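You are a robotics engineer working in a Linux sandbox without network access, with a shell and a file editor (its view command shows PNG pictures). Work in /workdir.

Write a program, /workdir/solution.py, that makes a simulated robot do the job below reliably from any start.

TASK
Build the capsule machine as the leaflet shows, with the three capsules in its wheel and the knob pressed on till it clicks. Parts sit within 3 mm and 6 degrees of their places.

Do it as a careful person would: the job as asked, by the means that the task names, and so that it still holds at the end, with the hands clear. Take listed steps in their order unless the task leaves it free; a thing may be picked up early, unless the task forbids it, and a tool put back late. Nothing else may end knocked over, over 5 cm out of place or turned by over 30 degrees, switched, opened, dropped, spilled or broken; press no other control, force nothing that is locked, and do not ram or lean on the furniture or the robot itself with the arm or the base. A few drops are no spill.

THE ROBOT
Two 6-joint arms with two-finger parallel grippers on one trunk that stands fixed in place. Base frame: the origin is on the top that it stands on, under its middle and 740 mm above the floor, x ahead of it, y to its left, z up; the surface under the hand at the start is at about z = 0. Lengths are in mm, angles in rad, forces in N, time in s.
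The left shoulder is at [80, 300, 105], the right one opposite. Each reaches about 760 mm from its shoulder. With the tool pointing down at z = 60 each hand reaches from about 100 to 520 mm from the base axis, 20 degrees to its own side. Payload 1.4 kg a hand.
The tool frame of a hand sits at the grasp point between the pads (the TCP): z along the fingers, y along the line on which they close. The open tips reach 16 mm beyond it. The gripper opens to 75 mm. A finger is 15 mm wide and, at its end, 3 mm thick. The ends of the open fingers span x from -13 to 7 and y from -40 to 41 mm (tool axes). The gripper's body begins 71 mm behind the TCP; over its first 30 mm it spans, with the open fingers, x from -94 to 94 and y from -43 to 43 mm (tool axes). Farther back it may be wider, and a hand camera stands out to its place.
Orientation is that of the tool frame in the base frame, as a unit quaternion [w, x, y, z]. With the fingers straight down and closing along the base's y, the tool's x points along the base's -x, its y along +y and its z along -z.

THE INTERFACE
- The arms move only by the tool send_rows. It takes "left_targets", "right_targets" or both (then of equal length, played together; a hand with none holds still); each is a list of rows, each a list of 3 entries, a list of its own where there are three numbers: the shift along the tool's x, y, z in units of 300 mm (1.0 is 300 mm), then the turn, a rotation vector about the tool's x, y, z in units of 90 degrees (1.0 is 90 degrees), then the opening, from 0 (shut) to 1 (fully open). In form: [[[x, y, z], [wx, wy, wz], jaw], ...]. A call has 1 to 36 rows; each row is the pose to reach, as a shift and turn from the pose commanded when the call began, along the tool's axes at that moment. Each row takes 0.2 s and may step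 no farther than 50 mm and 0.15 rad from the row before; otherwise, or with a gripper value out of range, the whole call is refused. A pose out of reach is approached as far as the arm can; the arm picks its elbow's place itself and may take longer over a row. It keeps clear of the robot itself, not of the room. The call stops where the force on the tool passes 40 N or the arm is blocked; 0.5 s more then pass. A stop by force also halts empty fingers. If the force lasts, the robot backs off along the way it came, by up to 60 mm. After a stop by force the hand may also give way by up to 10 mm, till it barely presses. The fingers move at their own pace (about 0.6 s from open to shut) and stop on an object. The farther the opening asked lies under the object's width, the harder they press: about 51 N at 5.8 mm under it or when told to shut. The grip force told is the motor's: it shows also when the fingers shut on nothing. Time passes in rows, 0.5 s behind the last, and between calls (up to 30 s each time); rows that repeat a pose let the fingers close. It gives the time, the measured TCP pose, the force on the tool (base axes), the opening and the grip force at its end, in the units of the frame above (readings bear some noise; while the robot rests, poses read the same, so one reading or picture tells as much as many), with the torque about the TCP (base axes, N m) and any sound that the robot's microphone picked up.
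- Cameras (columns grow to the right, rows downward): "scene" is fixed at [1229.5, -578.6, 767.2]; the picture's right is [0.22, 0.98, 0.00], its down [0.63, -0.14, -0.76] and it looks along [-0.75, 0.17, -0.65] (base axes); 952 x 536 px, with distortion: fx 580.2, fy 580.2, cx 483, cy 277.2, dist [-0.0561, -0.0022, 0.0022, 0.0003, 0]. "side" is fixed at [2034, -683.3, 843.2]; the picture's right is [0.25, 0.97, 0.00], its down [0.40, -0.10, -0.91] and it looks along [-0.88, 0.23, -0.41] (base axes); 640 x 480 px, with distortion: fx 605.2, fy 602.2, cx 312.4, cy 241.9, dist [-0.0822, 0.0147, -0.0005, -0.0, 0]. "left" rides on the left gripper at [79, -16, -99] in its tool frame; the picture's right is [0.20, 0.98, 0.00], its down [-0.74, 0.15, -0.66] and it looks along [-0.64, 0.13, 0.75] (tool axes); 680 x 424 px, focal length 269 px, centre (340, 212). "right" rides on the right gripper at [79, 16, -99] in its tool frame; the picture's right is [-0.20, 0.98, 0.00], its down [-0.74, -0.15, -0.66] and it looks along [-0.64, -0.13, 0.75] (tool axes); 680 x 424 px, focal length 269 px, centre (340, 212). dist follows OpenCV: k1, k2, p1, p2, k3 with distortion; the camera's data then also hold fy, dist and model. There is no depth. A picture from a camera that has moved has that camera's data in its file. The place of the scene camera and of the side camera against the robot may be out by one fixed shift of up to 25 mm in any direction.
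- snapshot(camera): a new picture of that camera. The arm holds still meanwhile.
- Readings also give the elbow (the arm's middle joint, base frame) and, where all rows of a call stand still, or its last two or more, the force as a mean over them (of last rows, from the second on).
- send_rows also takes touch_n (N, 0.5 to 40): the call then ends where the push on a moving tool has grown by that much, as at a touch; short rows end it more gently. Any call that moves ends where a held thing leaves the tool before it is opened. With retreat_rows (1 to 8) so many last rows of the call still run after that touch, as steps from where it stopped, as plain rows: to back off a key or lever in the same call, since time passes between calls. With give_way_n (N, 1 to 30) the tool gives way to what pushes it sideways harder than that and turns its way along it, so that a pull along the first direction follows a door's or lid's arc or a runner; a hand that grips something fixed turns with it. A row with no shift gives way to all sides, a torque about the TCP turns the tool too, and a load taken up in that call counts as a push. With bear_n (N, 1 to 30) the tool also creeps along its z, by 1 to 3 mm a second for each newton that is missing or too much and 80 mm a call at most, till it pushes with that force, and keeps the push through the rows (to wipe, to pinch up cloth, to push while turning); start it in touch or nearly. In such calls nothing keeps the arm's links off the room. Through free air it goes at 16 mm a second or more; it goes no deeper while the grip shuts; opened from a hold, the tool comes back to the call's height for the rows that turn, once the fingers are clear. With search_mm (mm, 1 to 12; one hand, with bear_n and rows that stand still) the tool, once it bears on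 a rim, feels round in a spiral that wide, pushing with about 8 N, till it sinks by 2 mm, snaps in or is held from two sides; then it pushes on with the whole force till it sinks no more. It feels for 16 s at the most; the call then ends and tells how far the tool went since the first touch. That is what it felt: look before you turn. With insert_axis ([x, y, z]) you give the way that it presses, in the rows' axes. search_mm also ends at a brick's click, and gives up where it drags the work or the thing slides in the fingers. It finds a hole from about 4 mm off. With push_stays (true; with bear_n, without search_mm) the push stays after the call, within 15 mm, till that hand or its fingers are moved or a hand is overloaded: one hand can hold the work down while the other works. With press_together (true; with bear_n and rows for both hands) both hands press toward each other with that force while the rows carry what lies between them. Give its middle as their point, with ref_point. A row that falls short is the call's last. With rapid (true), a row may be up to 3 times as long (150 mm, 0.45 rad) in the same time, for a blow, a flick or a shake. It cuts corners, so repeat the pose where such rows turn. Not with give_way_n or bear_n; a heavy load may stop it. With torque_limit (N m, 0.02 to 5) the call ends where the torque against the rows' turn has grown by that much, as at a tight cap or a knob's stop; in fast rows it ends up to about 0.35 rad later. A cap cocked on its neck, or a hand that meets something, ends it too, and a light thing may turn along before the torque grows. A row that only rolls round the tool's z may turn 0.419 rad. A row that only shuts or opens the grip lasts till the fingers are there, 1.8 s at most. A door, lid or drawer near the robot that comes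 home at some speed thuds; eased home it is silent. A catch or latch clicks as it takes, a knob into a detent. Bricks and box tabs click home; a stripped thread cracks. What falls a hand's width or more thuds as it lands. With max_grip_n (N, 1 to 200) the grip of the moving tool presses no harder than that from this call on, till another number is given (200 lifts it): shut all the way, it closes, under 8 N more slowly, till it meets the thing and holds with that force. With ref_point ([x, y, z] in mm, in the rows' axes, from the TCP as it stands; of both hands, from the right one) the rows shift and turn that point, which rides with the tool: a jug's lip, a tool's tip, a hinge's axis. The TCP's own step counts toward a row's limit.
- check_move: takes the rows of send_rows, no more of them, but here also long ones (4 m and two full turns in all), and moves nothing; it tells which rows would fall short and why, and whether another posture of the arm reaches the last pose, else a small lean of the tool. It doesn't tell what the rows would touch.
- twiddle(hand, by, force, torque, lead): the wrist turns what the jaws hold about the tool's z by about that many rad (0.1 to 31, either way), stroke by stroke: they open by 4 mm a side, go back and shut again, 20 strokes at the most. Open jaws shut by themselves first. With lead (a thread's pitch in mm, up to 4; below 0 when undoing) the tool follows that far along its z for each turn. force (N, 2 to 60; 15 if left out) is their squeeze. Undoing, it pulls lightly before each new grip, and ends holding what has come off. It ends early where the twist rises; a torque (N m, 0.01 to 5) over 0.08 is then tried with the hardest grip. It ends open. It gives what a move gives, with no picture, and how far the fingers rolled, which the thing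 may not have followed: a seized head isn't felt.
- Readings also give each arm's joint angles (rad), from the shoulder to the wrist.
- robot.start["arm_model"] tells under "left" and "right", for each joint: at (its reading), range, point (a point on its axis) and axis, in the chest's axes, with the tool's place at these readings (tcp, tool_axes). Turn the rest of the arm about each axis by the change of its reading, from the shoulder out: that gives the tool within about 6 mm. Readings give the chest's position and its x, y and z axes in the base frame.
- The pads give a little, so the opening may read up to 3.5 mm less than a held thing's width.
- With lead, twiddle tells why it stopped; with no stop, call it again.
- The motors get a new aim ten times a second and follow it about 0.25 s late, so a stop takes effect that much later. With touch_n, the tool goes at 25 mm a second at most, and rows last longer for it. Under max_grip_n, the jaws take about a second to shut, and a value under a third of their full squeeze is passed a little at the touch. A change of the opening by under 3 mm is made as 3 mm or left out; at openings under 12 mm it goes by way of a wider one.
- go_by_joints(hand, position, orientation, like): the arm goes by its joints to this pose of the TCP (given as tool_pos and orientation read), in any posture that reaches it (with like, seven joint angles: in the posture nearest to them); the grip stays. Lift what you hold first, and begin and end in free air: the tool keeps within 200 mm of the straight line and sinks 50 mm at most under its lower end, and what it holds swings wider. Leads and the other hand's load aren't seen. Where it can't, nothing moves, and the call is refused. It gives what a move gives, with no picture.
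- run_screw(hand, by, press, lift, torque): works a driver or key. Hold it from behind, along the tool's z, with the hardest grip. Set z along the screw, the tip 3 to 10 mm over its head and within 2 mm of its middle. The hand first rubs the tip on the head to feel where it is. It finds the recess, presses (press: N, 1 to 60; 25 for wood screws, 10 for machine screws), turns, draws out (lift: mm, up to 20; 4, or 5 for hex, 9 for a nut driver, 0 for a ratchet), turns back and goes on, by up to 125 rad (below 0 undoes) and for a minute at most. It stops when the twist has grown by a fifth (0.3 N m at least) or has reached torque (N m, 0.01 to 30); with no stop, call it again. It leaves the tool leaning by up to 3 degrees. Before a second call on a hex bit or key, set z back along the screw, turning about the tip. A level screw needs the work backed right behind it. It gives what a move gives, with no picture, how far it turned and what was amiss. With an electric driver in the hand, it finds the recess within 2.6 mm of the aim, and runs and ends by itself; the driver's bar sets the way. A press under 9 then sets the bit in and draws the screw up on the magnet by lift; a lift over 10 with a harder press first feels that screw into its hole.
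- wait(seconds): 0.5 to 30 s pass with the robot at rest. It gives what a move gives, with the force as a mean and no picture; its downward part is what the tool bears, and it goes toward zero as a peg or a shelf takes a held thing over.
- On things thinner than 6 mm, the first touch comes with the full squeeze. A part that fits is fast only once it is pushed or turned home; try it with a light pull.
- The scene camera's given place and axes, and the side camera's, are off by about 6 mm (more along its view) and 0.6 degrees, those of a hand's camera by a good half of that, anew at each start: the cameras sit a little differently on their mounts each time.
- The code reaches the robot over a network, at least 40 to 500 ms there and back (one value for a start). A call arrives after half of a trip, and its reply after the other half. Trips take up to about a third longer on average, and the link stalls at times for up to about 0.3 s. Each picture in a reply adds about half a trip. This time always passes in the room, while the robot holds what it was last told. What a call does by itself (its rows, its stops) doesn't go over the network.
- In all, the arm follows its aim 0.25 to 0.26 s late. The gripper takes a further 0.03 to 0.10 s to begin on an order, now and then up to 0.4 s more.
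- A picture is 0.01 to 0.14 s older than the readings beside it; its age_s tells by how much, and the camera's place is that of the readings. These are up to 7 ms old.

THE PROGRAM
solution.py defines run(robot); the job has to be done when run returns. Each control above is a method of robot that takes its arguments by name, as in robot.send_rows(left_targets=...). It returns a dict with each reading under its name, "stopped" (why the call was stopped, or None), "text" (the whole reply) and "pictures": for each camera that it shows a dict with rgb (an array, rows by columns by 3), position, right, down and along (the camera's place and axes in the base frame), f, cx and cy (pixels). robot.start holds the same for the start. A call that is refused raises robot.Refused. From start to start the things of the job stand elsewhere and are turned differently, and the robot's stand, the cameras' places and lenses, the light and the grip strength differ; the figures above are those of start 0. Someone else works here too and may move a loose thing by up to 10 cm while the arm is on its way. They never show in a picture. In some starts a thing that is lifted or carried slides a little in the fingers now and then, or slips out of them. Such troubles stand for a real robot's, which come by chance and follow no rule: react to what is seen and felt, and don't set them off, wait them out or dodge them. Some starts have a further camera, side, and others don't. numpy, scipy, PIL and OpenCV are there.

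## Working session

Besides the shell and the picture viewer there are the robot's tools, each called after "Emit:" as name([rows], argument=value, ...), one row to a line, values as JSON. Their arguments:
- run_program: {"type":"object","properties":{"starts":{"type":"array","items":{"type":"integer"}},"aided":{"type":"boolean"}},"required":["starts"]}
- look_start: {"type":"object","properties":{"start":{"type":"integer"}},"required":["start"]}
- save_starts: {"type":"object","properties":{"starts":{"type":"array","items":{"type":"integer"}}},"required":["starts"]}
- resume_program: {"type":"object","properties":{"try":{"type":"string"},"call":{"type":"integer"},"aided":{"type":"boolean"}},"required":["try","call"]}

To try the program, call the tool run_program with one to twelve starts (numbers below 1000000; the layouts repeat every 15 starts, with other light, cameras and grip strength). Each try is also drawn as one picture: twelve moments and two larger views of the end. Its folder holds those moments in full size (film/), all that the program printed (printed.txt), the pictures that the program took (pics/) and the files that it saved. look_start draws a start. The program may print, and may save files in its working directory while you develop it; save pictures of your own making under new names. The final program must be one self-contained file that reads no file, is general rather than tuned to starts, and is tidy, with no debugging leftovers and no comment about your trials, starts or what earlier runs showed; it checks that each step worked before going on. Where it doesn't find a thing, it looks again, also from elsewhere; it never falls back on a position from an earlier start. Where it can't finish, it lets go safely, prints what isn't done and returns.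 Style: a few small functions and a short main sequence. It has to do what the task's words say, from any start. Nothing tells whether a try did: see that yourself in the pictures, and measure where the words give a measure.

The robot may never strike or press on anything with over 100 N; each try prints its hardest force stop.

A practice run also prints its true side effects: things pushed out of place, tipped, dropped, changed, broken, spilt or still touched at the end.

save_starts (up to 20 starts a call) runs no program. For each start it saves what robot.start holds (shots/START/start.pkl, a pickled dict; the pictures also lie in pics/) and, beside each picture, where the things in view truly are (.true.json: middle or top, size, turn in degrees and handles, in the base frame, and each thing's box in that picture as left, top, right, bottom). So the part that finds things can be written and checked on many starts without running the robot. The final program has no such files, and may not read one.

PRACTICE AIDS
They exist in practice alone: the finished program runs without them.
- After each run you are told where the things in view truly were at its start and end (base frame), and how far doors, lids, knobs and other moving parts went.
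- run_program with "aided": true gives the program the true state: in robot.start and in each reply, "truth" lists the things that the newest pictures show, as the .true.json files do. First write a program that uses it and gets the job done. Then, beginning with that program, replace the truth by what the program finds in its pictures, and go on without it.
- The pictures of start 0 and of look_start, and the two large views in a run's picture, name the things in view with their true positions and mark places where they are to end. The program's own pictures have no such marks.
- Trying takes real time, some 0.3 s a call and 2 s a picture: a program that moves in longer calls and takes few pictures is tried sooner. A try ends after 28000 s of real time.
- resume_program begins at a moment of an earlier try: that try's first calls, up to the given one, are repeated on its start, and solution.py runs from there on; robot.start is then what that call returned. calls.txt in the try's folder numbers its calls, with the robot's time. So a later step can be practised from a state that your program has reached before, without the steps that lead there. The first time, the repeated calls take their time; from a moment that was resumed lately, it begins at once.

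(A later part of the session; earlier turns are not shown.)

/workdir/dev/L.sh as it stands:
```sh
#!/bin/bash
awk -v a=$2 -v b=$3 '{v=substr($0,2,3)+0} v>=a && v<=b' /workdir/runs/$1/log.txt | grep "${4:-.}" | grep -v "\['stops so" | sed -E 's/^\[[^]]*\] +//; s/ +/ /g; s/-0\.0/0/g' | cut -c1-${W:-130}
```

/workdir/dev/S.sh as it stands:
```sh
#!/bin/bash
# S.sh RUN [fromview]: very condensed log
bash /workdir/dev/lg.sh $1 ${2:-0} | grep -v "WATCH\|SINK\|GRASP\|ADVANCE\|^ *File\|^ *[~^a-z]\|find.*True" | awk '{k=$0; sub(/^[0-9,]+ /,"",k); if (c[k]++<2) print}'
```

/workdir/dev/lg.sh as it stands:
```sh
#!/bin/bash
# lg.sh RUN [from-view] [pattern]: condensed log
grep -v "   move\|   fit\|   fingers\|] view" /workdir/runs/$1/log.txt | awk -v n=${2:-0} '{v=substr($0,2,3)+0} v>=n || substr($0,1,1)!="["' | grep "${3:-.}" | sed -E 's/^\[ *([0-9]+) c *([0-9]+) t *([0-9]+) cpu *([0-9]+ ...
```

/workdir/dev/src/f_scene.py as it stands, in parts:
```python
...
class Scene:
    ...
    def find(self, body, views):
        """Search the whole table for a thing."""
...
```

```bash
cd /workdir; bash dev/lg.sh 022_start30 251 | grep -v "ADVANCE\|^ *File\|^ *[~^a-z]" | awk -F, '$1<=326' | cut -c1-120
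```

```text
251,806 PLAN pane1 right merit 39 tilt 32 grip [ 0. 0. 54.] to housing 0 -68.0 80.0 0 0 0
255,827 GRASP off 0.8 0.9 -0.9 -0.1 0.1 -0.1 -> 0.5 0 -1.0 0.1 0 0 open 3.2 51.1
258,835 WATCH pane 0.2 -1.8 92.2 -0.4 -0.4 0.3 | m84 TRUE -3.0 -1.5 91.0 yaw 1.0
260,840 WATCH pane -2.0 -0.1 91.1 0.2 0.3 -0.2 | m84 TRUE -4.6 -0.3 90.0 yaw 0
262,844 WATCH pane 0.3 1.3 92.3 0 -0.2 0 | m84 TRUE -1.9 1.4 90.0 yaw 0
262,858 SINK pane 0.7 1.0 0.1 0 -0.1 -0.1 | m84 
264,860 WATCH pane 10.2 -12.0 -3.2 0.7 5.1 -2.6 | m84 TRUE -1.1 0.8 0 yaw 0
266,866 TROUBLE the pane does not sit in its place
266,866 RELEASE pane 0 8.8 0.3 5.5 -1.1 -0.1 | m84 TRUE -1.1 0.8 0 yaw 0
267,869 PLAN pane2 right merit 44 tilt 32 grip [-20. 0. 66.] to housing 0 68.0 80.0 0 0 0
271,884 GRASP off 0.4 -0.2 -0.1 -0.1 -0.1 -0.1 -> 0.6 0.2 0.4 -0.5 -0.1 0.4 open 3.2 51.4
274,892 WATCH pane 0.5 -2.8 107.6 -0.3 0.5 0.8 | m84 TRUE -1.1 -2.0 107.0 yaw 1.0
276,896 WATCH pane 0.4 -0.9 91.9 -0.5 -0.1 -0.3 | m84 TRUE -2.9 0.7 91.0 yaw 0
276,910 SINK pane 2.0 0 -0.1 -0.3 0 0.2 | m84 
278,912 WATCH pane 0.7 8.8 4.9 9.5 -0.1 0 | m84 TRUE -2.1 0.1 0 yaw 0
280,915 WATCH pane 0.8 1.2 86.2 0 0.4 0.7 | m84 TRUE 0 1.0 86.0 yaw 0
282,919 WATCH pane 0.6 -0.8 92.2 -0.2 -0.3 0.2 | m84 TRUE -1.3 -0.6 92.0 yaw 0
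282,935 SINK pane 0.8 1.0 0.1 0 -0.1 -0.1 | m84 
284,937 WATCH pane 0.1 9.0 4.3 9.4 -0.6 -1.0 | m84 TRUE -2.1 0.1 0 yaw 0
286,940 WATCH pane 0.1 2.2 88.7 0.4 -0.3 0.1 | m84 TRUE -0.8 1.6 88.0 yaw 0
288,943 WATCH pane 0.3 0.5 92.0 0.3 -0.1 -0.4 | m84 TRUE -1.5 0.8 91.0 yaw 0
288,957 SINK pane 0.5 0.3 0.4 -0.2 0.1 0.1 | m84 
290,959 WATCH pane 0.9 10.6 2.2 8.1 -0.3 -0.6 | m84 TRUE -2.1 0.1 0 yaw 0
292,962 WATCH pane 3.3 1.4 90.7 -0.5 0.3 0.5 | m84 TRUE 0.6 1.8 90.0 yaw 0
294,966 WATCH pane 1.4 0.4 92.2 0 -0.1 0.1 | m84 TRUE -2.2 1.5 91.0 yaw 0
294,976 SINK pane -0.3 0.1 81.9 -0.7 0.8 0.1 | m84 
296,978 WATCH pane -2.1 0.1 83.2 -0.6 1.3 -0.1 | m84 TRUE -5.0 1.1 82.0 yaw 0
298,981 WATCH pane -3.1 -2.0 92.2 -0.9 1.3 0.2 | m84 TRUE -4.3 0.5 90.0 yaw 0
300,985 WATCH pane 0.3 -1.2 92.4 -0.2 -0.1 0.1 | m84 TRUE -2.9 0.7 91.0 yaw 0
300,999 SINK pane 1.3 -0.5 0.3 -0.7 0.1 0.3 | m84 
302,1001 WATCH pane -1.0 5.4 5.4 9.1 4.6 6.8 | m84 TRUE -1.5 0.8 0 yaw 0
304,1004 WATCH pane 3.1 2.5 88.2 -0.5 0.4 0.3 | m84 TRUE -0.2 2.4 87.0 yaw 0
306,1007 WATCH pane -0.3 0.8 92.4 -0.3 -0.4 0 | m84 TRUE -2.9 0.7 91.0 yaw 0
306,1015 SINK pane -0.6 0.8 81.1 -0.4 0.7 -0.2 | m84 
308,1017 WATCH pane -3.4 -0.2 83.2 -0.5 1.4 -0.4 | m84 TRUE -4.9 -0.3 82.0 yaw 0
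308,1018 TROUBLE the pane does not go in
309,1021 PLAN pane2 right merit 49 tilt 32 grip [-22. 1. 64.] to housing 0 68.0 94.0 0 0 0
311,1025 WATCH pane 1.1 0 94.6 0.2 -0.1 0.2 | m70 TRUE -0.7 0.2 93.0 yaw 0
313,1030 WATCH pane 0.2 1.3 78.0 0.1 0.1 -0.5 | m70 TRUE -2.2 1.5 77.0 yaw -1.0
313,1041 SINK pane 1.2 1.5 -4.0 0.2 -0.3 -0.1 | m70 
315,1043 WATCH pane 1.7 1.1 -4.0 0.5 -0.4 0.2 | m70 TRUE -1.5 0.8 -6.0 yaw 0
317,1049 RELEASE pane 0 0.2 -13.8 -0.1 -0.5 -0.1 | m70 TRUE -0.7 0.2 -14.0 yaw 0
318,1050 PLAN pane1 right merit 46 tilt 40 grip [ 0. 0. 66.] to housing -68.0 0 80.0 0 0 90.0
321,1062 TROUBLE the pane is not where it was
323,1066 find pane1 False 
324,1071 find pane1 False 
325,1074 find pane1 True 232.6 -166.9 0 0 0 134.3
325,1074 PLAN pane0 right merit 38 tilt 32 grip [ 0. 0. 54.] to housing 0 -68.0 80.0 0 0 0
```

```bash
cd /workdir; cat dev/harness.py; ls runs/021_start0 | tr '\n' ' ' | cut -c1-300; df -h /workdir | tail -1; ls pics | head
```

```text
# ======== dev harness
import pickle,time,os,sys,io,traceback,resource
np.set_printoptions(precision=2,suppress=True,linewidth=200)
_IDS={id(s):k for k,s in list(SHAPES.items())+list(enumerate(FINGERS))}
class _P(pickle.Pickler):
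    def persistent_id(self,o):
        if isinstance(o,Shape): return ('shape',_IDS[id(o)])
        if isinstance(o,View): return ('view',0)
        if isinstance(o,type) and o.__name__ in ('Scene','Belief','Frame','Body','Arm','Seat','Plan','Pinch'): return ('cls',o.__name__)
class _U(pickle.Unpickler):
    def persistent_load(self,p):
        return (SHAPES[p[1]] if isinstance(p[1],str) else FINGERS[p[1]]) if p[0]=='shape' else globals()[p[1]] if p[0]=='cls' else None
def _dump(name,sc,**k):
    with open(name,'wb') as f: _P(f).dump(dict(scene=sc,frames=[v.frame for v in sc.views],rng=RANDOM.bit_generator.state,**k))
def _load(name):
    d=_U(open(name,'rb')).load();sc=d['scene'];sc.spare+=d['frames'];sc.views=[];[b.__dict__.setdefault('free',np.array([1]*3+[b.kind!='capsule']*2+[b.kind not in('capsule','knob')])) for b in sc.bodies];sc.foreseen=[];[b.__dict__.setdefault('fetches',0) for b in sc.bodies];sc.__dict__.setdefault('levels',{c:[] for c in sc.cameras});RANDOM.bit_generator.state=d['rng'];return d
_S=dict(n=0,clock=0,calls=0,t0=time.process_time())
def log(*a): print('[%3d c%3d t%4.0f cpu%3.0f]'%(_S['n'],_S['calls'],_S['clock'],time.process_time()-_S['t0']),*a,file=open('log.txt','a'))
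def _name(sc,b): return b.kind+(str(sc.all(b.kind).index(b)) if COUNTS.get(b.kind,1)>1 else '')
def _v(t): return ' '.join('%.1f'%x for x in np.r_[t[:3],t[3:]/DEG])
def _wrap(owner,name):
    def deco(f):
        old=owner[name] if isinstance(owner,dict) else getattr(owner,name)
        def new(*a,**k): return f(old,*a,**k)
        if isinstance(owner,dict): owner[name]=new
        else: setattr(owner,name,new)
    return deco
_NAME={'machine housing':'housing','capsule ramp':'ramp','catch cup':'cup','deck plate':'deck','dosing wheel':'wheel','prize capsule':'capsule','grooved post':'post','window pane':'pane'}
def _true(p):
    tr=_S.pop('truth',None)
    if not tr or p.seat.frame is not p.rig.scene.housing: return ''
    P=[(_NAME.get(t['name'],t['name']),about(Z,t.get('yaw',0)*DEG,[*t['centre'][:2],t['foot_top_z'][0]])) for t in (tr['things'] if isinstance(tr,dict) else tr) if 'centre' in t]
    for n,T in P:
        if n=='housing': _S['H']=T@pose((0,30,0))
    c=[twist(inv(p.goal)@inv(_S['H'])@T) for n,T in P if n==p.body.kind and 'H' in _S]
    if not c: return ''
    e=min(c,key=lambda e:norm(e[:3]));per=PERIOD.get(p.body.kind,360) or 360
    return 'TRUE %.1f %.1f %.1f yaw %.1f'%(*e[:3],(e[5]/DEG+per/2)%per-per/2)
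def _install():
    @_wrap(Rig,'call')
    def _(old,rig,tool,**k):
        r=old(rig,tool,**k);_S['clock']=r['clock'];_S['calls']+=1;_S['reply']=r
        extra=[l for l in r['text'].split('\n') if not l.startswith(('left_','right_','chest ','clock','right joints allow','left joints allow','stops so far'))]
        if extra: log('   said',extra)
        if r.get('truth'): _S['truth']=r['truth']
        return r
    @_wrap(Scene,'new_view')
    def _(old,sc,cam,pic):
        _S['n']+=1;_S['calls']+=_S['n']>1
        ok,png=cv2.imencode('.png',pic['rgb'])
        _dump('v%03d.pkl'%_S['n'],sc,camera=cam,picture={**pic,'rgb':png})
        log('view',cam);v=old(sc,cam,pic);v.n=_S['n'];return v
    @_wrap(Scene,'fit')
    def _(old,sc,view,body,*a,**k):
        before=body.seen_from(view.frame);r=old(sc,view,body,*a,**k);m=_S['m']
        log('   fit v%d'%view.n,_name(sc,body),r,'q%.2f n%d s%.1f |'%(m.quality,m.count,getattr(m,'surprise',0)),_v(twist(inv(before)@body.seen_from(view.frame))));return r
    @_wrap(Match,'__init__')
    def _(old,m,*a,**k): old(m,*a,**k);_S['m']=m
    @_wrap(Scene,'fit_fingers')
    def _(old,sc,view,arm):
        b=arm.fingers[0].seen_from(arm.eye);old(sc,view,arm);m=_S['m'];log('   fingers q%.2f n%d |'%(m.quality,m.count),_v(twist(inv(b)@arm.fingers[0].seen_from(arm.eye))))
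    @_wrap(Scene,'find')
    def _(old,sc,body,views):
        r=old(sc,body,views);log('find',_name(sc,body),r,_v(twist(body.world)) if r else '');return r
    @_wrap(Rig,'follow')
    def _(old,rig,arm,path,*a,**k):
        t=old(rig,arm,path,*a,**k);A,B=arm.links(path[-1])[6],arm.tool.world
        log('   move',arm.hand[0],'%.0f'%norm(arm.links(path[0])[6][:3,3]-A[:3,3]),'to',A[:3,3].round(),'miss',(B-A)[:3,3].round(1),((arm.q-path[-1])/DEG).round(1),'F',np.round(_S['reply'][arm.hand+'_ft_force']),'open',arm.opening);return t
    @_wrap(Rig,'play')
    def _(old,rig,arm,commands,*a,**k):
        q0,c0=arm.q,arm.command
        try: return old(rig,arm,commands,*a,**k)
        finally: open('plays.txt','a').write(' '.join('%.3f'%x for x in np.r_[_S['calls'],arm.side,bool(arm.held),np.r_[q0,c0,arm.q,arm.command]/DEG])+'\n')
    @_wrap(Trouble,'__init__')
    def _(old,t,*a): old(t,*a);log('TROUBLE',*a)
    @_wrap(globals(),'plan_move')
    def _(old,sc,bodies,seats):
        p=old(sc,bodies,seats);log('PLAN',_name(sc,p.body),p.arm.hand,'merit %.0f'%p.merit,'tilt %.0f'%(np.arccos(-p.grip[2,2])/DEG),'grip',p.grip[:3,3].round(),'to',getattr(p.seat.frame,'kind','table'),_v(twist(p.goal)));return p
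    @_wrap(globals(),'advance')
    def _(old,rig,steps):
        _dump('c%03d.pkl'%_S['calls'],rig.scene,S={k:_S[k] for k in('n','calls','clock')});log('ADVANCE',empty_seats(rig.scene,steps)[0].kind);return old(rig,steps)
    @_wrap(globals(),'plan_rake')
    def _(old,sc,arm,w,c):
        p=old(sc,arm,w,c);R=lambda T:norm(T[:2,3]-[60,-300]);log('RAKEPLAN',_name(sc,c),'r %.0f'%R(c.world),p and 'merit %.0f tilt %.0f z %.0f from %s to %s r %.0f'%(p.merit,np.arccos(-p.grip[2,2])/DEG,p.grip[2,3],p.goal[0][:2,3].round(),p.goal[-1][:2,3].round(),R(p.goal[-1]@inv(p.goal[0])@c.world)));return p
    @_wrap(globals(),'grasp')
    def _(old,rig,arm,body,grip):
        a=twist(inv(grip)@arm.tool.seen_from(body));old(rig,arm,body,grip);log('GRASP off',_v(a),'->',_v(twist(inv(grip)@inv(body.local))),'open',arm.opening,_S['reply'][arm.hand+'_finger_force'])
    for nm in ('watch','sink','release','press'):
        @_wrap(Placing,nm)
        def _(old,p,*a,nm=nm):
            try: return old(p,*a)
            finally: log(' '+nm.upper(),p.body.kind,_v(p.offset()),'| m%.0f'%p.mouth,_true(p) if nm!='sink' else '')
    @_wrap(Rig,'look')
    def _(old,rig,*a,**k):
        R=rig.robot
        class W:
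            def snapshot(s,**kk):
                r=R.snapshot(**kk)
                if r.get('truth'): _S['truth']=r['truth']
                return r
        rig.robot=W()
        try: return old(rig,*a,**k)
        finally: rig.robot=R
    'Fake' in globals() or exec(open('/workdir/dev/hooks.py').read(),globals())
_run=run
def run(robot):
    _install()
    try: globals().get('dev_run',_run)(robot)
    except Exception: log(traceback.format_exc())
    log('END rss',resource.getrusage(resource.RUSAGE_SELF).ru_maxrss//1024)
def _resume(robot,name):
    d=_load('/workdir/runs/%s.pkl'%name);_S.update(d.get('S',{}));rig=Rig.__new__(Rig);rig.robot,rig.scene,rig.clicks=robot,d['scene'],0;_S['reply']=robot.start
    for b in rig.scene.bodies:
        if b.kind in SHAPES: b.shape=SHAPES[b.kind]
    for a in rig.scene.arms.values(): a.__dict__.setdefault('extra',np.zeros(6))
    steps=leaflet_steps(rig.scene.housing)
    for b in rig.scene.bodies:
        if b.seat: b.seat=min([s for st in steps for s in st if s.kind==b.kind],key=lambda s:norm(s.place[:2,3]-b.seat.place[:2,3]))
    return rig,steps
calls.txt film.png log.txt plays.txt printed.txt solution.py v001.pkl v002.pkl v003.pkl v004.pkl v005.pkl v006.pkl v007.pkl v008.pkl 
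/dev/vda        252G  4.4G   77G   6% /
```

```bash
cd /workdir; cat dev/src/f_scene.py
```

```text
# ---------------------------------------------------------------- the things on the table

TABLE, TABLE_HALF = about(Z, -44.5 * DEG, (295, -334, 0)), np.array([660, 365])
COUNTS = dict(mast=1, housing=1, deck=1, wheel=1, lid=1, leaflet=1, ramp=1, knob=1, cup=1, capsule=3, rack=1, post=4, pane=4)
PERIOD = dict(lid=90, wheel=90, post=90, rack=180, pane=180, knob=0, capsule=0)
LOOK_ALIKES = {kind: about(Z, yaws) for kind, yaws in dict(
    housing=QUARTERS, deck=QUARTERS, cup=QUARTERS, ramp=QUARTERS[::2], post=QUARTERS[:3] / 3, wheel=QUARTERS / 4).items()}
LOOK_ALIKES['rack'] = pose(mesh([0], [0, -50, 50], [0]))
GOOD = 0.5


def inside_table(points):
    """How far points lie inside the table's edges."""
    return (TABLE_HALF - np.abs(carry(inv(TABLE), points)[..., :2])).min(-1)


def table_grid(step, margin=0):
    half = TABLE_HALF - margin
    spots = carry(TABLE, mesh(np.arange(-half[0], half[0], step), np.arange(-half[1], half[1], step), [0]))
    return spots[(spots[:, 0] > -170) & (norm(spots - [60, -300, 0], axis=1) < 900)]


def probes(group, colour, step):
    """Points of a group of shapes that show a colour."""
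    pieces = [(solid, rim, T) for shape, T in group for solid, rim in zip(shape.solids, shape.rims)
              if solid.colour == colour]
    sizes = np.cumsum([np.sort(solid.half)[1:].prod() for solid, _, _ in pieces])
    inside = []
    for k in RANDOM.permutation(np.searchsorted(sizes, np.linspace(0, sizes[-1], 62)[1:-1])):
        solid, rim, T = pieces[k]
        point = rim[RANDOM.integers(len(rim)), :3]
        inset = step * (0.4 if len(solid.hulls) > 1 else RANDOM.uniform(0.1, 2))
        inside.append(carry(T, point + (solid.middle - point) * min(1, inset / norm(solid.middle - point)))[0])
    return np.array(inside)


class Scene:
    """All things, both arms and the latest views."""

    def __init__(self, start):
        self.belief = belief = Belief()
        self.arms = {hand: Arm(belief, hand) for hand in ('right', 'left')}
        self.bodies = [Body(belief, kind) for kind, count in COUNTS.items() for _ in range(count)]
        self.housing, self.rack = self.all('housing')[0], self.all('rack')[0]
        self.table = Frame(belief)
        self.all('mast')[0].rest(pose(), 8, 0)
        for pane, y in zip(self.all('pane'), SLOTS):
            pane.put(self.rack, pose((0, y, 10)), spread([0.8, 0.4, 0.1], [1, 0.1, 0.3]))
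            pane.found = True
        self.cameras = dict(scene=Frame(belief, None, camera_pose(start['pictures']['scene']), spread(14, 0.6)))
        for hand, arm in self.arms.items():
            arm.read(start)
            mount = inv(tool_reading(start, hand)) @ camera_pose(start['pictures'][hand])
            arm.eye.put(arm.tool, mount, spread(3, 0.35))
            self.cameras[hand] = arm.eye
        self.levels = {camera: [] for camera in self.cameras}
        self.views, self.spare, self.foreseen = [], [Frame(belief) for _ in range(8)], []

    def all(self, kind):
        return [b for b in self.bodies if b.kind == kind]

    def known(self):
        return [b for b in self.bodies if b.known]

    def obstacles(self, *skip):
        return [(b.shape, b.world) for b in self.known() if b not in skip] + self.foreseen

    def other(self, arm):
        return self.arms['left' if arm.hand == 'right' else 'right']

    def doubt(self, arm):
        """How far a hand may be from where it is thought to be among the things."""
        return 1.5 * np.sqrt(np.trace(self.belief.doubt(self.housing, arm.tool)[:3, :3]))

    def unseen_height(self):
        """How high things may stand that have not been found yet."""
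        return max([b.shape.height for b in self.bodies if not b.known], default=0)

    def group(self, body):
        return [body] + [b for b in self.bodies if b.found and b.parent is body]

    def new_view(self, camera, picture):
        frame = self.spare.pop() if self.spare else self.views.pop(0).frame
        frame.put(self.cameras[camera], np.eye(4), np.zeros(6))
        frame.attach(None)
        self.views.append(View(camera, picture, frame, self.arms.values(), self.levels[camera]))
        return self.views[-1]

    def match(self, view, body, shift=np.zeros(6)):
        group = self.group(body)
        others = view.hands + [(b.shape, b.seen_from(view.frame)) for b in self.known() if b not in group]
        return Match(view, [(b.shape, b.seen_from(body)) for b in group], others,
                     body.seen_from(view.frame), self.belief.doubt(view.frame, body) + np.diag(shift ** 2))

    def fit(self, view, body):
        """Refine a thing's pose from a view; None if too little of it shows, else whether it is there."""
        match = self.match(view, body)
        if match.count >= 20 and (match.quality < 0.62 or match.surprise > 4.5):
            shift = body.free * (spread(5, 6) if body.parent else spread([8, 8, 0], [0, 0, 6]))
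            again = self.match(view, body, shift)
            if again.count > 0.7 * match.count and again.score > max(match.score + 0.08, 0.62):
                body.loosen(shift)
                match = again
        if match.quality > GOOD:
            self.belief.observe(view.frame, body, match.pose, match.information, match.pull)
        return None if match.count < 20 else match.quality > GOOD

    def fit_fingers(self, view, arm):
        first, second = arm.fingers
        group = [(first.shape, np.eye(4)), (second.shape, second.seen_from(first))]
        palm = [(SHAPES['palm'], arm.tool.seen_from(view.frame))]
        match = Match(view, group, palm, first.seen_from(arm.eye), self.belief.doubt(arm.eye, first))
        if match.quality > 0.3:
            self.belief.observe(arm.eye, first, match.pose, match.information, match.pull)
        view.hands = [(shape, first.seen_from(arm.eye) @ T) for shape, T in group] + palm + [
            entry for entry in view.hands if norm(entry[1][:3, 3]) > 160]

    def prominence(self, view, body):
        """About how many pixels across a thing shows."""
        corners = carry(body.seen_from(view.frame), body.shape.edges[::len(body.shape.edges) // 30, :3])
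        return view.shows(corners).mean() ** 2 * body.shape.radius * view.focal[0] / norm(corners, axis=1).mean()

    def settle_view(self, view, skip=(), count=2):
        """Pin a view down by the largest things in it."""
        marks = [b for b in self.known() if b.parent is None and b.shape.colour in HUES and b not in skip]
        for body in sorted(marks, key=lambda b: -self.prominence(view, b))[:count + 2]:
            if count and self.prominence(view, body) > 8 and self.fit(view, body):
                count -= 1

    def evidence(self, view, body, colour):
        """+1 where a view shows the colour, -1 where it does not, 0 where something known is in the way."""
        tone = view.tone.copy()
        if colour == 'ivory':
            tone[..., 2] /= cv2.medianBlur(np.clip(100 * tone[..., 2], 60, 255).astype(np.uint8), 51) / 100
        image = (2 * likeness(tone, colour) - 1).astype(np.float32)
        if colour == 'ivory':
            image = cv2.dilate(image, np.ones((3, 3)))
        things = [(b.shape, b.seen_from(view.frame)) for b in self.known() if b.kind not in ('pane', 'rack')]
        hulls = [carry(T, s.corners) for shape, T in things + view.hands for s in shape.blocks]
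        hulls += [ball[:3] + lathe([(ball[3], 0)], sides=12) for ball in view.balls]
        mask = np.zeros(image.shape, np.uint8)
        for points in hulls:
            if points[:, 2].min() > 5:
                pixels = np.clip(np.rint(view.project(points)), -3000, 3000).astype(np.int32)
                cv2.fillConvexPoly(mask, cv2.convexHull(pixels), 1)
        image[cv2.dilate(mask, np.ones((3, 3), np.uint8)) > 0] = 0
        if colour not in HUES and body.kind != 'leaflet':
            T, pixels = inv(TABLE) @ view.frame.world, mesh(*map(np.arange, view.size[::-1]))[:, ::-1]
            rays = np.c_[(pixels - view.centre) / view.focal, np.ones(len(pixels))] @ T[:3, :3].T
            hits = T[:2, 3] + rays[:, :2] * T[2, 3] / np.maximum(-rays[:, 2:], 1e-3)
            image *= (np.abs(hits) < TABLE_HALF - 10).all(1).reshape(image.shape)
        return cv2.GaussianBlur(image, (0, 0), 1)

    def candidates(self, body, views):
        """The likeliest poses of a thing anywhere on the table."""
        colour = 'glass' if body is self.rack else body.shape.colour
        width = body.shape.bounds.half[0]
        step = np.clip(width / 6, 5, 24)
        inside = probes([(b.shape, b.seen_from(body)) for b in self.group(body)], colour, step)
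        if body.kind == 'post':
            inside[:, 2] = 84
        around = lathe([(1.6 * width + 8, inside[:, 2].mean())], sides=12)
        images = [self.evidence(view, body, colour) for view in views]
        if body.kind in ('leaflet', 'post'):
            images = [cv2.morphologyEx(image, cv2.MORPH_CLOSE, np.ones((int(4 + width / 8),) * 2)) for image in images]

        def seen(points):
            for view, image in zip(views, images):
                local = carry(inv(view.frame.world), points)
                yield sample(image, view.project(local)) * view.shows(local), unit(local)

        def cost(places, count=60):
            poses, votes = about(Z, places[:, 2], places * [1, 1, 0]), []
            rings = seen(carry(poses, around)) if width < 30 else [(np.zeros((1, 1)), None)] * len(views)
            for (shown, rays), (ring, _) in zip(seen(carry(poses, inside[:count])), rings):
                rays = rays - rays.mean(1, keepdims=True)
                size = norm(np.cross(rays[:, 1:], rays[:, :-1]), axis=2).mean(1) ** 0.25
                votes.append(size * (np.maximum(shown.mean(1), -0.4) - 2 * np.maximum((ring > 0).mean(1) - 0.35, 0)))
            return 0.7 * np.max(votes, 0) - np.sum(votes, 0)

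        spots = table_grid(step)
        spots = spots[gaps(spots + 5 * Z, 0.7 * body.shape.bounds.half[:2].min(), self.obstacles()) > 0]
        spots = spots[np.max([e.max(1) for e, _ in seen(spots[:, None] + inside[:4 if width < 30 else 16])], 0) > 0]
        yaws = np.arange(0, PERIOD.get(body.kind, 360) or 1, np.clip(1200 / width, 10, 90)) * DEG
        places = (spots[:, None] + np.outer(yaws, Z)).reshape(-1, 3)
        if len(places):
            costs = np.concatenate([cost(part, 20) for part in np.array_split(places, 1 + len(places) // 3000)])
            places = places[np.argsort(costs)[:1500]]
        for _ in range(5):
            if len(places):
                best = evolve(cost, places, [step, step, 0.2], 8, 64)
                places = places[norm(places[:, :2] - best[:2], axis=1) > min(width + 8, 40)]
                if cost(best[None])[0] < 0:
                    yield about(Z, best[2], best * [1, 1, 0])

    def best_match(self, view, body, poses, sigma):
        matches = []
        for T in poses:
            body.put(None, T, sigma)
            matches.append(self.match(view, body))
        enough = np.clip(self.prominence(view, body), 20, 80)
        return max([m for m in matches if m.count >= enough and m.score > GOOD], key=lambda m: m.score, default=None)

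    def accept(self, body, match, shift=40, turn=20):
        """Take a thing to stand on the table where a match has found it."""
        body.rest(match.view.frame.world @ match.pose, shift, turn)
        self.belief.observe(match.view.frame, body, match.pose, match.information, match.pull)

    def find(self, body, views):
        """Search the whole table for a thing."""
        body.found = False
        reach = np.clip(body.shape.bounds.half[0] / 10, 4, 15)
        sigma = body.free * spread([reach, reach, 1.5], [0.4, 0.4, 8])
        for T in self.candidates(body, views):
            body.put(None, T, sigma)
            ranked = sorted(views, key=lambda v: -self.prominence(v, body))[:3]
            alikes = T @ LOOK_ALIKES.get(body.kind, up([0]))
            matches = [m for m in (self.best_match(view, body, alikes, sigma) for view in ranked) if m]
            if sum(m.score for m in matches) > 0.64 + 0.1 * len(matches[1:]):
                best = max(matches, key=lambda m: m.score + 0.1 * np.log(self.prominence(m.view, body) + 1))
                self.accept(body, best)
                for match in matches:
                    if match is not best:
                        self.fit(match.view, body)
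                return True
        return False

    def review(self, view, body):
        """Fit a thing on the table afresh in a close view, in case it has shifted or was mistaken."""
        last, sigma = body.world, body.free * spread([5, 5, 0], [0, 0, 8])
        same = self.best_match(view, body, [last], sigma)
        other = self.best_match(view, body, last @ LOOK_ALIKES.get(body.kind, up([0]))[1:], sigma)
        match = other if other and (not same or other.score > same.score + 0.03) else same
        body.rest(last, 3, 3)
        if match:
            self.accept(body, match, 10, 6)
        return bool(match)

    def follow_up(self, view, body):
        """Make sure that a loose thing is where it was, else look for it in this view."""
        if self.fit(view, body) is False:
            last = body.world
            if not self.find(body, [view]):
                body.rest(last, 3, 3)


def tool_reading(reply, hand):
    return pose(reply[hand + '_tool_pos'],
                Rotation.from_quat(np.roll(reply[hand + '_orientation'], -1)).as_rotvec())
```

```bash
cd /workdir; for r in 34 37 44; do echo == $r; bash dev/S.sh 022_start$r | grep -v "RELEASE \(cup\|ramp\|deck\|wheel\|caps\|post\)\|PLAN \(cup\|ramp\|deck\|wheel\|caps\|post\).*housing" | sed -E 's/ grip \[[^]]*\]//; s/ right / R /; s/ \| m[0-9]+//'| cut -c1-100 | tail -24; done
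```

```text
== 34
323,1203 TROUBLE the pane is not where it was
325,1207 find pane2 False 
326,1212 find pane2 False 
327,1214 PLAN pane3 left merit 31 tilt 48 to rack 0 -75.0 10.0 0 0 0
327,1220 said ['left hand out of reach, approached as far as the arm can: row 19 (row 19: the arm wo
328,1222 said ['left hand out of reach, approached as far as the arm can: row 2 (row 2: the arm woul
328,1223 said ['left hand out of reach, approached as far as the arm can: row 1 (row 1: the arm woul
328,1224 said ['left hand out of reach, approached as far as the arm can: row 1 (row 1: the arm woul
328,1225 said ['left hand out of reach, approached as far as the arm can: row 1 (row 1: the arm woul
328,1226 said ['left hand out of reach, approached as far as the arm can: row 1 (row 1: the arm woul
329,1229 TROUBLE the left arm is held up
329,1230 said ['right hand out of reach, approached as far as the arm can: row 3 (row 3: the arm wou
329,1231 said ['left hand out of reach, approached as far as the arm can: row 1 (row 1: the arm woul
330,1232 PLAN pane2 left merit 25 tilt 40 to rack 0 -75.0 10.0 0 0 0
330,1237 TROUBLE the left arm is held up
331,1240 PLAN pane3 left merit 30 tilt 48 to rack 0 -75.0 10.0 0 0 0
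331,1244 TROUBLE the R arm is held up
332,1247 PLAN pane3 left merit 30 tilt 48 to rack 0 -75.0 10.0 0 0 0
332,1251 said ['left hand out of reach, approached as far as the arm can: row 8 (row 8: the arm woul
333,1253 said ['left hand out of reach, approached as far as the arm can: row 3 (row 3: the arm woul
333,1253 TROUBLE go_by_joints was refused: it found no way there; nothing moved
333,1253 Traceback (most recent call last):
<run_path>.Trouble: the left arm is held up
333,1253 END rss 288
== 37
464,1648 PLAN pane0 R merit 37 tilt 32 to housing -68.0 0 80.0 0 0 90.0
477,1697 RELEASE pane -3.5 0.4 0.7 1.1 0 0.1 TRUE -1.3 -0.4 0 yaw 0
478,1698 PLAN pane1 R merit 36 tilt 32 to housing 0 -68.0 80.0 0 0 0
493,1753 TROUBLE out of reach for the R arm
494,1756 PLAN pane1 R merit 33 tilt 34 to rack 0 -75.0 10.0 0 0 0
510,1800 RELEASE pane -1.5 0.3 0.4 0 1.1 0.2 
511,1801 PLAN pane1 R merit 37 tilt 32 to housing 0 -68.0 80.0 0 0 0
522,1848 TROUBLE the pane does not sit in its place
522,1848 RELEASE pane 1.2 -9.1 0.3 -5.9 0 0.1 TRUE -0.3 0.2 0 yaw 0
523,1851 PLAN pane1 R merit 43 tilt 32 to housing 0 -68.0 80.0 0 0 0
526,1860 TROUBLE the pane is not where it was
528,1864 find pane1 False 
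529,1869 find pane1 False 
533,1881 PLAN pane2 R merit 33 tilt 24 to housing 0 -68.0 94.0 0 0 0
580,2031 TROUBLE the pane does not go in
581,2034 PLAN pane2 R merit 33 tilt 24 to housing 0 68.0 108.0 0 0 0
591,2069 TROUBLE the pane does not sit in its place
591,2069 RELEASE pane 1.5 11.6 -26.8 8.7 -1.6 -0.5 TRUE -1.3 -0.6 -28.0 yaw 0
592,2072 PLAN pane2 R merit 40 tilt 32 to housing 68.0 0 80.0 0 0 90.0
599,2097 TROUBLE out of reach for the R arm
600,2099 PLAN pane2 R merit 52 tilt 34 to housing 0 -68.0 80.0 0 0 0
606,2119 Traceback (most recent call last):
<run_path>.Trouble: out of reach for the R arm
606,2119 END rss 299
== 44
204,659 find capsule2 False 
288,937 TROUBLE the post does not go in
301,985 said ['stopped in row 1 (right hand): the held thing left the tool; the commanded pose is no
301,986 TROUBLE the R arm was stopped: stopped in row 1 (right hand): the held thing left the tool; 
362,1213 TROUBLE the R arm is held up
430,1460 PLAN pane2 R merit 33 tilt 40 to housing -68.0 0 80.0 0 0 -90.0
447,1522 TROUBLE the pane does not sit in its place
447,1522 RELEASE pane 4.0 -11.8 0.8 -7.5 0.4 -0.5 TRUE -0.4 0.4 0 yaw -1.0
448,1525 PLAN pane2 R merit 45 tilt 40 to housing 68.0 0 80.0 0 0 -90.0
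451,1533 TROUBLE the pane is not where it was
453,1537 find pane2 False 
454,1542 find pane2 False 
455,1545 PLAN pane3 R merit 30 tilt 40 to housing -68.0 0 80.0 0 0 -90.0
510,1699 TROUBLE the pane does not go in
511,1702 PLAN pane3 R merit 45 tilt 44 to housing -68.0 0 108.0 0 0 -90.0
557,1843 TROUBLE the pane does not go in
558,1846 PLAN pane3 R merit 45 tilt 48 to housing 0 -68.0 94.0 0 0 180.0
566,1883 TROUBLE the pane does not sit in its place
566,1883 RELEASE pane -0.5 -3.8 -9.1 -6.0 3.1 -3.6 TRUE -0.5 0.3 -14.0 yaw 0
567,1886 PLAN pane3 R merit 38 tilt 48 to housing -68.0 0 94.0 0 0 -90.0
570,1902 TROUBLE the pane is not where it was
570,1902 Traceback (most recent call last):
<run_path>.Trouble: the pane is not where it was
570,1902 END rss 371
```

```bash
cd /workdir; grep -h "said" runs/022_start34/log.txt | sed -E 's/^\[[^]]*\] +//' | cut -c1-260 | sort | uniq -c | sort -rn | head -4;  bash dev/S.sh 022_start34 | sed -E 's/ grip \[[^]]*\]//; s/ right / R /; s/ \| m[0-9]+//'| cut -c1-100 | grep -v "RELEASE \(cup\|ramp\|deck\|wheel\|caps\|post\)\|PLAN \(cup\|ramp\|deck\|wheel\|caps\|post\).*housing" | head -24; W=150 bash dev/L.sh 022_start34 320 329 "move\|fit.*pane\|fit.*rack\|view" | head -40
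```

```text
      3 said ['left hand out of reach, approached as far as the arm can: row 1 (row 1: the arm would meet the other arm; short by 11.0 mm and 0.017 rad)']
      2 said ['left hand out of reach, approached as far as the arm can: row 1 (row 1: the arm would meet the other arm; short by 10.0 mm and 0.017 rad)']
      1 said ['right hand out of reach, approached as far as the arm can: row 3 (row 3: the arm would meet the other arm; short by 3.0 mm and 0.017 rad)']
      1 said ['left hand out of reach, approached as far as the arm can: row 8 (row 8: the arm would meet the other arm; short by 6.0 mm and 0.035 rad)']
2,6 TROUBLE no place to look from for the R arm
3,7 TROUBLE no place to look from for the R arm
5,11 TROUBLE no place to look from for the left arm
6,12 TROUBLE no place to look from for the left arm
10,16 PLAN cup left merit 34 tilt 48 to table 184.9 131.7 0 0 0 150.0
34,119 PLAN ramp R merit 24 tilt 0 to table 220.5 96.7 0 0 0 -120.0
74,263 RAKEPLAN capsule0 r 679 merit 87 tilt 88 z 104 from [ 728. -388.] to [ 480. -416.] r 440
80,291 RAKEPLAN capsule0 r 676 merit 70 tilt 88 z 106 from [ 723. -394.] to [ 474. -420.] r 436
92,325 find capsule0 False 
93,332 PLAN wheel R merit 43 tilt 89 to table 561.8 -519.1 0 0 0 180.0
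110,430 TROUBLE the wheel does not go in
111,433 PLAN wheel R merit 42 tilt 93 to table 561.8 -519.1 0 0 0 180.0
133,550 TROUBLE the wheel does not go in
134,553 PLAN wheel R merit 42 tilt 93 to table 562.7 -625.1 0 0 0 90.0
188,736 TROUBLE the capsule is not where it was
191,744 TROUBLE the capsule is not where it was
270,1004 PLAN pane0 R merit 44 tilt 40 to housing 0 -68.0 80.0 0 0 0
291,1090 RELEASE pane 0.7 -0.8 0.2 -0.4 2.8 0.7 TRUE -1.4 0.5 0 yaw 0
292,1091 PLAN pane1 R merit 43 tilt 40 to housing -68.0 0 80.0 0 0 90.0
305,1138 RELEASE pane 1.6 0.2 -0.4 -0.1 0.6 -0.1 TRUE 0.9 0.8 0 yaw 0
306,1139 PLAN pane2 R merit 41 tilt 32 to housing 68.0 0 80.0 0 0 90.0
319,1192 TROUBLE the pane does not sit in its place
319,1192 RELEASE pane -0.1 8.3 0.1 5.5 0 -0.1 TRUE -0.8 0.3 0 yaw 0
320,1195 PLAN pane2 R merit 50 tilt 40 to housing 68.0 0 80.0 0 0 90.0
view scene
move r 25 to [ 336. -233. 194.] miss [-0.5 0.7 -0.3] [ 0.2 0.1 -0.1 0.2 0.1 -0.2] F [1. 1. 2.] open 22.0
view right
fit v321 pane2 True q0.77 n77 s1.4 | -0.1 0.4 -0.2 0.2 0 0.1
move r 16 to [ 336. -233. 177.] miss [-1.2 -0.5 -0.9] [-0.1 0.3 -0.3 0.7 -0. -0.1] F [1. 0. 1.] open 22.0
view right
fit v322 pane2 True q0.70 n45 s0.7 | 0 0.1 0.0 0 0.0 0.0
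move r 17 to [ 335. -233. 160.] miss [-0. -0.2 0.5] [-0.2 -0.1 0.1 -0.1 -0.3 -0.1] F [2. 1. 2.] open 22.0
view right
fit v323 pane2 None q0.00 n7 s0.0 | 0.0 0.0 0.0 0 0.0 0
move r 30 to [ 335. -234. 190.] miss [2.5 0.2 2.4] [ 0. 0.1 -0.3 -0.4 0. 0. ] F [-2. 2. -1.] open 22.0
move l 30 to [ 282. -104. 298.] miss [ 0. -0.6 3.1] [-0. -0.4 0.2 -0.6 -0. -0. ] F [-2. 3. -4.] open 65.3
view scene
view scene
move l 474 to [344. 361. 357.] miss [-0. -0. 0.7] [-0.1 0.1 -0.3 0.2 -0.1 -0.2] F [1. 0. 3.] open 65.3
move r 279 to [ 507. -441. 265.] miss [ 0.5 1.4 -0.4] [ 0.3 -0.2 0.4 -0.4 0.3 -0.1] F [-4. 3. -3.] open 22.0
view right
move r 288 to [ 323. -221. 233.] miss [-3. 0.3 -2.3] [-0.1 -0. 0.4 0.6 -0.2 0.3] F [ 3. -1. 2.] open 22.0
view right
move r 352 to [ 245. -483. 453.] miss [-1.7 0.1 5.6] [-0.3 -0.3 -0.4 -0.6 -0.2 -0.2] F [ 1. -0. 0.] open 22.0
move l 668 to [ 171. -239. 124.] miss [ 3. -0.6 4.1] [ 0.5 -0.2 -0.5 0.2 0.7 0.2] F [ 0. 5. -1.] open 22.4
view left
fit v328 pane3 True q0.63 n111 s2.9 | 0.4 0.6 1.0 0.2 0.0 -0.2
move l 20 to [ 170. -239. 107.] miss [ 3.2 -2.6 21.1] [ 0.5 0.3 -5.1 3.9 0.6 0. ] F [ 0. -1. 0.] open 22.4
move l 21 to [ 170. -239. 107.] miss [ 3.2 -2.6 21.1] [ 0.5 0.3 -5.1 3.9 0.6 0. ] F [ 1. -2. 1.] open 22.4
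move l 21 to [ 170. -239. 107.] miss [ 3.2 -2.6 21.1] [ 0.5 0.3 -5.1 3.9 0.6 0. ] F [-0. -3. -1.] open 22.4
move l 21 to [ 170. -239. 107.] miss [ 3.2 -2.6 21.1] [ 0.5 0.3 -5.1 3.9 0.6 0. ] F [-0. -2. -0.] open 22.4
move l 21 to [ 170. -239. 107.] miss [ 3.2 -2.6 21.1] [ 0.5 0.3 -5.1 3.9 0.6 0. ] F [ 1. -2. 0.] open 22.4
view left
fit v329 pane3 True q0.63 n113 s2.4 | 0 0.5 0.4 0.3 0.1 0.1
move r 30 to [ 243. -483. 489.] miss [ -0.7 0.7 -26.8] [ -0.2 -11.8 24.1 -12.9 -0.1 -0.1] F [ 1. 1. -3.] open 22.0
move l 30 to [ 173. -241. 157.] miss [ 0. 0. -30.] [-0. -1.7 9.8 -8. -0. -0. ] F [ 0. -1. 1.] open 22.4
```

```bash
cd /workdir; W=120 bash dev/L.sh 022_start34 93 98 "move\|fit.*wheel\|view\|WATCH\|SINK" | head -36; echo; bash dev/lg.sh 022_start34 134 "WATCH\|SINK\|RELEASE\|PLAN" | head -8
```

```text
view right
move r 166 to [ 560. -518. 132.] miss [ 1.9 3.3 -5. ] [ 0.4 0.4 -0.1 0.7 0.2 -0.3] F [-0. 0. 2.] open 14.3
view right
fit v94 wheel True q0.62 n150 s2.7 | 0 0 3.3 0.4 -1.4 -0.1
WATCH wheel -1.1 -6.0 26.4 -0.1 -2.1 0.5 | m10 
move r 11 to [ 557. -521. 118.] miss [-0.2 -0.7 -0.6] [-0.1 0.2 -0.1 -0.3 -0.2 -0.2] F [1. 0. 2.] open 14.3
view right
fit v95 wheel True q0.69 n139 s2.1 | 0.5 0.1 -0.6 -0.1 -0.1 -0.5
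WATCH wheel 0.4 1.2 16.8 0.2 0.1 -0.4 | m10 
move r 2 to [ 557. -520. 116.] miss [1.1 1.5 1.5] [ 0.2 0.1 0.2 -1.6 0.2 0.9] F [-2. 2. 0.] open 14.3
move r 4 to [ 557. -520. 114.] miss [ 0.3 -0.9 5. ] [-0.1 -0.2 -0.2 -1. -0.1 0.7] F [-3. 3. 1.] open 14.3
move r 7 to [ 557. -520. 112.] miss [ 0.9 0.2 -0.5] [ 0.1 0. -0.3 0.8 0. -0.4] F [1. 0. 2.] open 14.3
move r 5 to [ 557. -520. 107.] miss [-0.7 -0.3 2.5] [-0.1 -0.5 0.1 0.4 0. -0.3] F [ 0. -0. 2.] open 14.3
move r 5 to [ 557. -520. 104.] miss [ 0. -0.1 5. ] [-0. -0.4 0. -0.8 0. 0.5] F [-0. -0. 2.] open 14.3
move r 5 to [ 557. -520. 105.] miss [ 0. -0.3 4. ] [-0. -0.3 0.2 -1. 0.2 0.5] F [-1. 2. 6.] open 14.3
move r 5 to [ 557. -520. 104.] miss [ 0.4 -0.4 4.5] [-0. -0.4 -0.2 -0.1 0. 0.4] F [-1. 2. 8.] open 14.3
move r 5 to [ 557. -520. 103.] miss [1.1 0.4 3.1] [ 0.1 -0.1 -0.3 -0.2 0. 0.4] F [ 1. -1. 11.] open 14.3
move r 5 to [ 557. -520. 101.] miss [ 0.7 -0.7 4.2] [-0. -0.3 -0.3 0. 0. 0.3] F [ 1. 1. 10.] open 14.3
SINK wheel -1.2 0.9 4.6 0.1 0.3 0 | m10 
view right
fit v96 wheel True q0.71 n139 s2.2 | 0.5 0.3 -0.5 0.1 0.0 -0.4
WATCH wheel -0.7 1.3 4.1 0.2 0.3 -0.4 | m10 
move r 15 to [ 558. -521. 120.] miss [ 0. 1.2 -9.3] [ 0.1 1. 0.5 -1. 0.1 0.1] F [-1. 1. -2.] open 14.3
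view right
fit v97 wheel True q0.68 n137 s1.6 | 0.4 0.2 -0.3 0.0 0 -0.3
WATCH wheel 0.4 -0.6 9.3 -0.2 -0.2 -0.8 | m10 
move r 6 to [ 558. -520. 117.] miss [ 0.3 0.4 -4.8] [ 0.1 0.3 0.3 0.3 0.4 -0.4] F [-0. 0. -2.] open 14.3
move r 3 to [ 558. -520. 115.] miss [0.5 0.9 0.2] [ 0.1 0. -0.2 0.3 -0.2 -0.3] F [ 0. 0. -1.] open 14.3
move r 2 to [ 558. -520. 113.] miss [-0.2 -0.5 1.1] [-0.1 -0. -0.1 -0.2 -0.2 -0. ] F [ 1. -0. 1.] open 14.3
move r 1 to [ 558. -520. 113.] miss [-0.5 1.8 -0.8] [ 0.1 -0. 0.5 -0.9 0.1 0.6] F [-0. 1. 0.] open 14.3
move r 2 to [ 558. -520. 113.] miss [-1.1 0.6 -4.1] [-0. -0. 0.4 0.9 0.2 -0.1] F [-2. 2. 0.] open 14.3
move r 5 to [ 558. -520. 104.] miss [ 0.2 -1.1 4.9] [-0.1 -0.6 -0.3 1.1 -0. -0.4] F [-3. 3. 1.] open 14.3
move r 5 to [ 558. -520. 104.] miss [0.1 0.1 3.7] [-0. -0.2 -0.2 -0.4 -0.3 -0. ] F [ 1. -0. 4.] open 14.3
move r 5 to [ 558. -520. 103.] miss [ 0.3 -1. 4.3] [-0.1 -0.3 -0.3 0. -0. 0.2] F [-1. 1. 8.] open 14.3
move r 5 to [ 558. -520. 102.] miss [ 0.7 -0.8 3.6] [-0. -0.3 -0.3 0.3 0.1 -0. ] F [2. 1. 9.] open 14.3
SINK wheel -1.1 1.2 4.0 0.2 0.2 -0.1 | m10 

134,553 PLAN wheel right merit 42 tilt 93 grip [ 3. 0. 103.] to table 562.7 -625.1 0 0 0 90.0
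135,556 WATCH wheel -5.6 2.7 27.1 0.7 1.1 -1.1 | m10 
136,560 WATCH wheel 0.3 -0.3 17.7 -0.2 0 0.5 | m10 
136,569 SINK wheel 0.2 -1.3 1.8 -0.4 0.2 0 | m10 
137,570 WATCH wheel 0 -0.7 1.6 -0.1 0.5 -0.5 | m10 
138,575 RELEASE wheel 0.9 -2.6 0 0 0 -0.7 | m10 
139,576 PLAN wheel right merit 51 tilt 48 grip [ 0. 0. 104.] to housing 0 0 80.0 0 0 0
146,604 WATCH wheel -0.8 -1.1 39.6 -0.5 0 -0.4 | m20 TRUE -1.6 0.4 38.0 yaw -1.0
```

```bash
cd /workdir; cat > dev/S.sh <<'E'
#!/bin/bash
# S.sh RUN [fromview]: very condensed log
bash /workdir/dev/lg.sh $1 ${2:-0} | grep -v "WATCH\|SINK\|GRASP\|ADVANCE\|^ *File\|^ *[~^a-z]\|find.*True\|no place to look" | awk '{k=$0; sub(/^[0-9,]+ /,"",k); if (c[k]++<2) print}' | sed -E 's/ grip \[[^]]*\]//; s/ right / R /; s/ \| m[0-9]+//; s/TROUBLE the/!/; s/merit /m/; s/RELEASE/REL/; s/([0-9]{2,})\.[0-9]/\1/g; s/housing/H/' | cut -c1-${C:-100}
E
for r in 31 42 43; do echo == $r; bash dev/S.sh 022_start$r | grep -v "REL \(cup\|ramp\|deck\)\|PLAN \(cup\|ramp\|deck\)" | tail -30; done
```

```text
== 31
1,2 find H False 
25,69 ! cup does not sit in its place
88,293 RAKEPLAN capsule1 r 756 m98 tilt 88 z 104 from [ 742. -575.] to [ 420. -509.] r 437
89,299 ! wheel has moved
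90,302 RAKEPLAN capsule1 r 755 m98 tilt 88 z 104 from [ 740. -576.] to [ 418. -510.] r 436
91,306 ! wheel has moved
92,309 RAKEPLAN capsule1 r 755 m98 tilt 88 z 104 from [ 739. -577.] to [ 418. -510.] r 436
98,334 RAKEPLAN capsule1 r 755 m81 tilt 88 z 104 from [ 740. -576.] to [ 419. -510.] r 437
98,336 said ['stopped in row 1 (right hand): the held thing left the tool; the commanded pose is now
98,337 ! R arm was stopped: stopped in row 1 (right hand): the held thing left the tool; the command
100,341 RAKEPLAN capsule1 r 755 m98 tilt 88 z 104 from [ 740. -576.] to [ 419. -510.] r 437
106,364 RAKEPLAN capsule1 r 756 m81 tilt 87 z 110 from [ 741. -575.] to [ 420. -509.] r 437
117,400 RAKEPLAN capsule0 r 713 m71 tilt 88 z 110 from [ 744. -434.] to [ 535. -444.] r 512
128,432 RAKEPLAN capsule2 r 670 m78 tilt 88 z 109 from [ 723. -526.] to [ 515. -593.] r 510
137,452 PLAN wheel R m44 tilt 87 to table 292 -8.7 0 0 0 180
156,576 ! wheel does not go in
157,579 PLAN wheel R m44 tilt 87 to table 310 -26 0 0 0 180
174,687 ! wheel does not go in
175,690 PLAN wheel R m44 tilt 88 to table 310 -26 0 0 0 180
192,791 PLAN wheel R m44 tilt 88 to table 310 -26 0 0 0 180
219,956 said ['stopped in row 10 (right hand): the force on the tool passed its limit at 41 N (the r
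219,957 ! R arm was stopped: stopped in row 10 (right hand): the force on the tool passed its limit 
236,1058 Traceback (most recent call last):
<run_path>.Trouble: the wheel does not go in
236,1058 END rss 288
== 42
1,2 find leaflet False 
60,177 RAKEPLAN capsule1 r 701 m101 tilt 88 z 104 from [ 705. -649.] to [ 517. -550.] r 488
66,201 RAKEPLAN capsule1 r 701 m84 tilt 88 z 101 from [ 705. -650.] to [ 516. -551.] r 488
79,238 RAKEPLAN capsule0 r 695 m77 tilt 88 z 101 from [ 743. -554.] to [ 456. -600.] r 463
93,276 PLAN wheel R m43 tilt 88 to table 452 -166 0 0 0 90
97,296 REL wheel -0.2 -1.0 0 0 0 0.6 
98,297 PLAN wheel R m52 tilt 24 to H 0 0 80 0 0 -90
113,355 REL wheel -0.2 -0.2 1.3 -0.5 -0.2 0.2 TRUE -1.2 -0.4 0 yaw 0
114,356 PLAN capsule0 R m36 tilt 8 to H -34 0 120 0 0 -120
131,401 ! capsule is not where it was put
131,401 REL capsule 6.9 4.2 -39 0 0 0 TRUE 7.5 3.2 -49 yaw -100
133,405 find capsule0 False 
134,410 find capsule0 False 
153,466 TROUBLE not found: capsule
175,535 TROUBLE not found: capsule
241,731 Traceback (most recent call last):
<run_path>.Trouble: not found: capsule
241,731 END rss 359
== 43
87,308 said ['the R forearm leant on something, up to 9 N']
87,309 said ['the R forearm leant on something, up to 5 N']
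89,315 RAKEPLAN capsule0 r 775 None
89,315 RAKEPLAN capsule2 r 770 m80 tilt 88 z 104 from [ 755. -542.] to [ 427. -428.] r 423
104,363 RAKEPLAN capsule0 r 774 None
104,363 RAKEPLAN capsule1 r 641 m77 tilt 88 z 104 from [ 705. -482.] to [ 580. -484.] r 523
116,392 RAKEPLAN capsule0 r 774 m70 tilt 88 z 104 from [ 788. -441.] to [ 493. -529.] r 522
126,418 find capsule0 False 
129,427 RAKEPLAN capsule0 r 849 None
129,427 RAKEPLAN lid r 583 m67 tilt 88 z 104 from [ 667. -273.] to [ 632. -273.] r 548
138,451 RAKEPLAN capsule0 r 848 None
138,451 PLAN wheel R m54 tilt 87 to H 0 0 80 0 0 -90
146,481 REL wheel 0.1 -1.3 0.2 -0.2 0.5 -1.0 TRUE -0.2 0.4 0 yaw -1.0
148,483 RAKEPLAN capsule0 r 847 None
148,483 PLAN wheel R m53 tilt 32 to H 0 0 80 0 0 -90
161,529 REL wheel 0.6 -0.5 0.5 -0.2 -0.1 -0.1 TRUE 0 -1.0 0 yaw 0
163,531 RAKEPLAN capsule0 r 847 None
163,531 PLAN wheel R m53 tilt 32 to H 0 0 80 0 0 -90
176,578 REL wheel 0.4 -0.4 0.8 -0.1 -0.1 -0.1 TRUE 0 -1.0 0 yaw 0
177,579 PLAN capsule1 R m27 tilt 40 to H -34 0 110 0 0 -90
180,595 ! R arm is held up
181,598 PLAN capsule1 R m27 tilt 40 to H -34 0 110 0 0 -90
194,649 REL capsule 0 -0.8 -29 0 0 0 TRUE 0.1 0 -30 yaw 145
195,650 PLAN capsule2 R m44 tilt 32 to H 34 0 110 0 0 180
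210,698 REL capsule -1.2 -9.2 -29 0 0 0 TRUE 0.1 -9.7 -39 yaw -160
211,699 TROUBLE no grip brings the capsule to its place
212,702 TROUBLE no grip brings the capsule to its place
216,714 Traceback (most recent call last):
<run_path>.Trouble: no grip brings the capsule to its place
216,714 END rss 337
```

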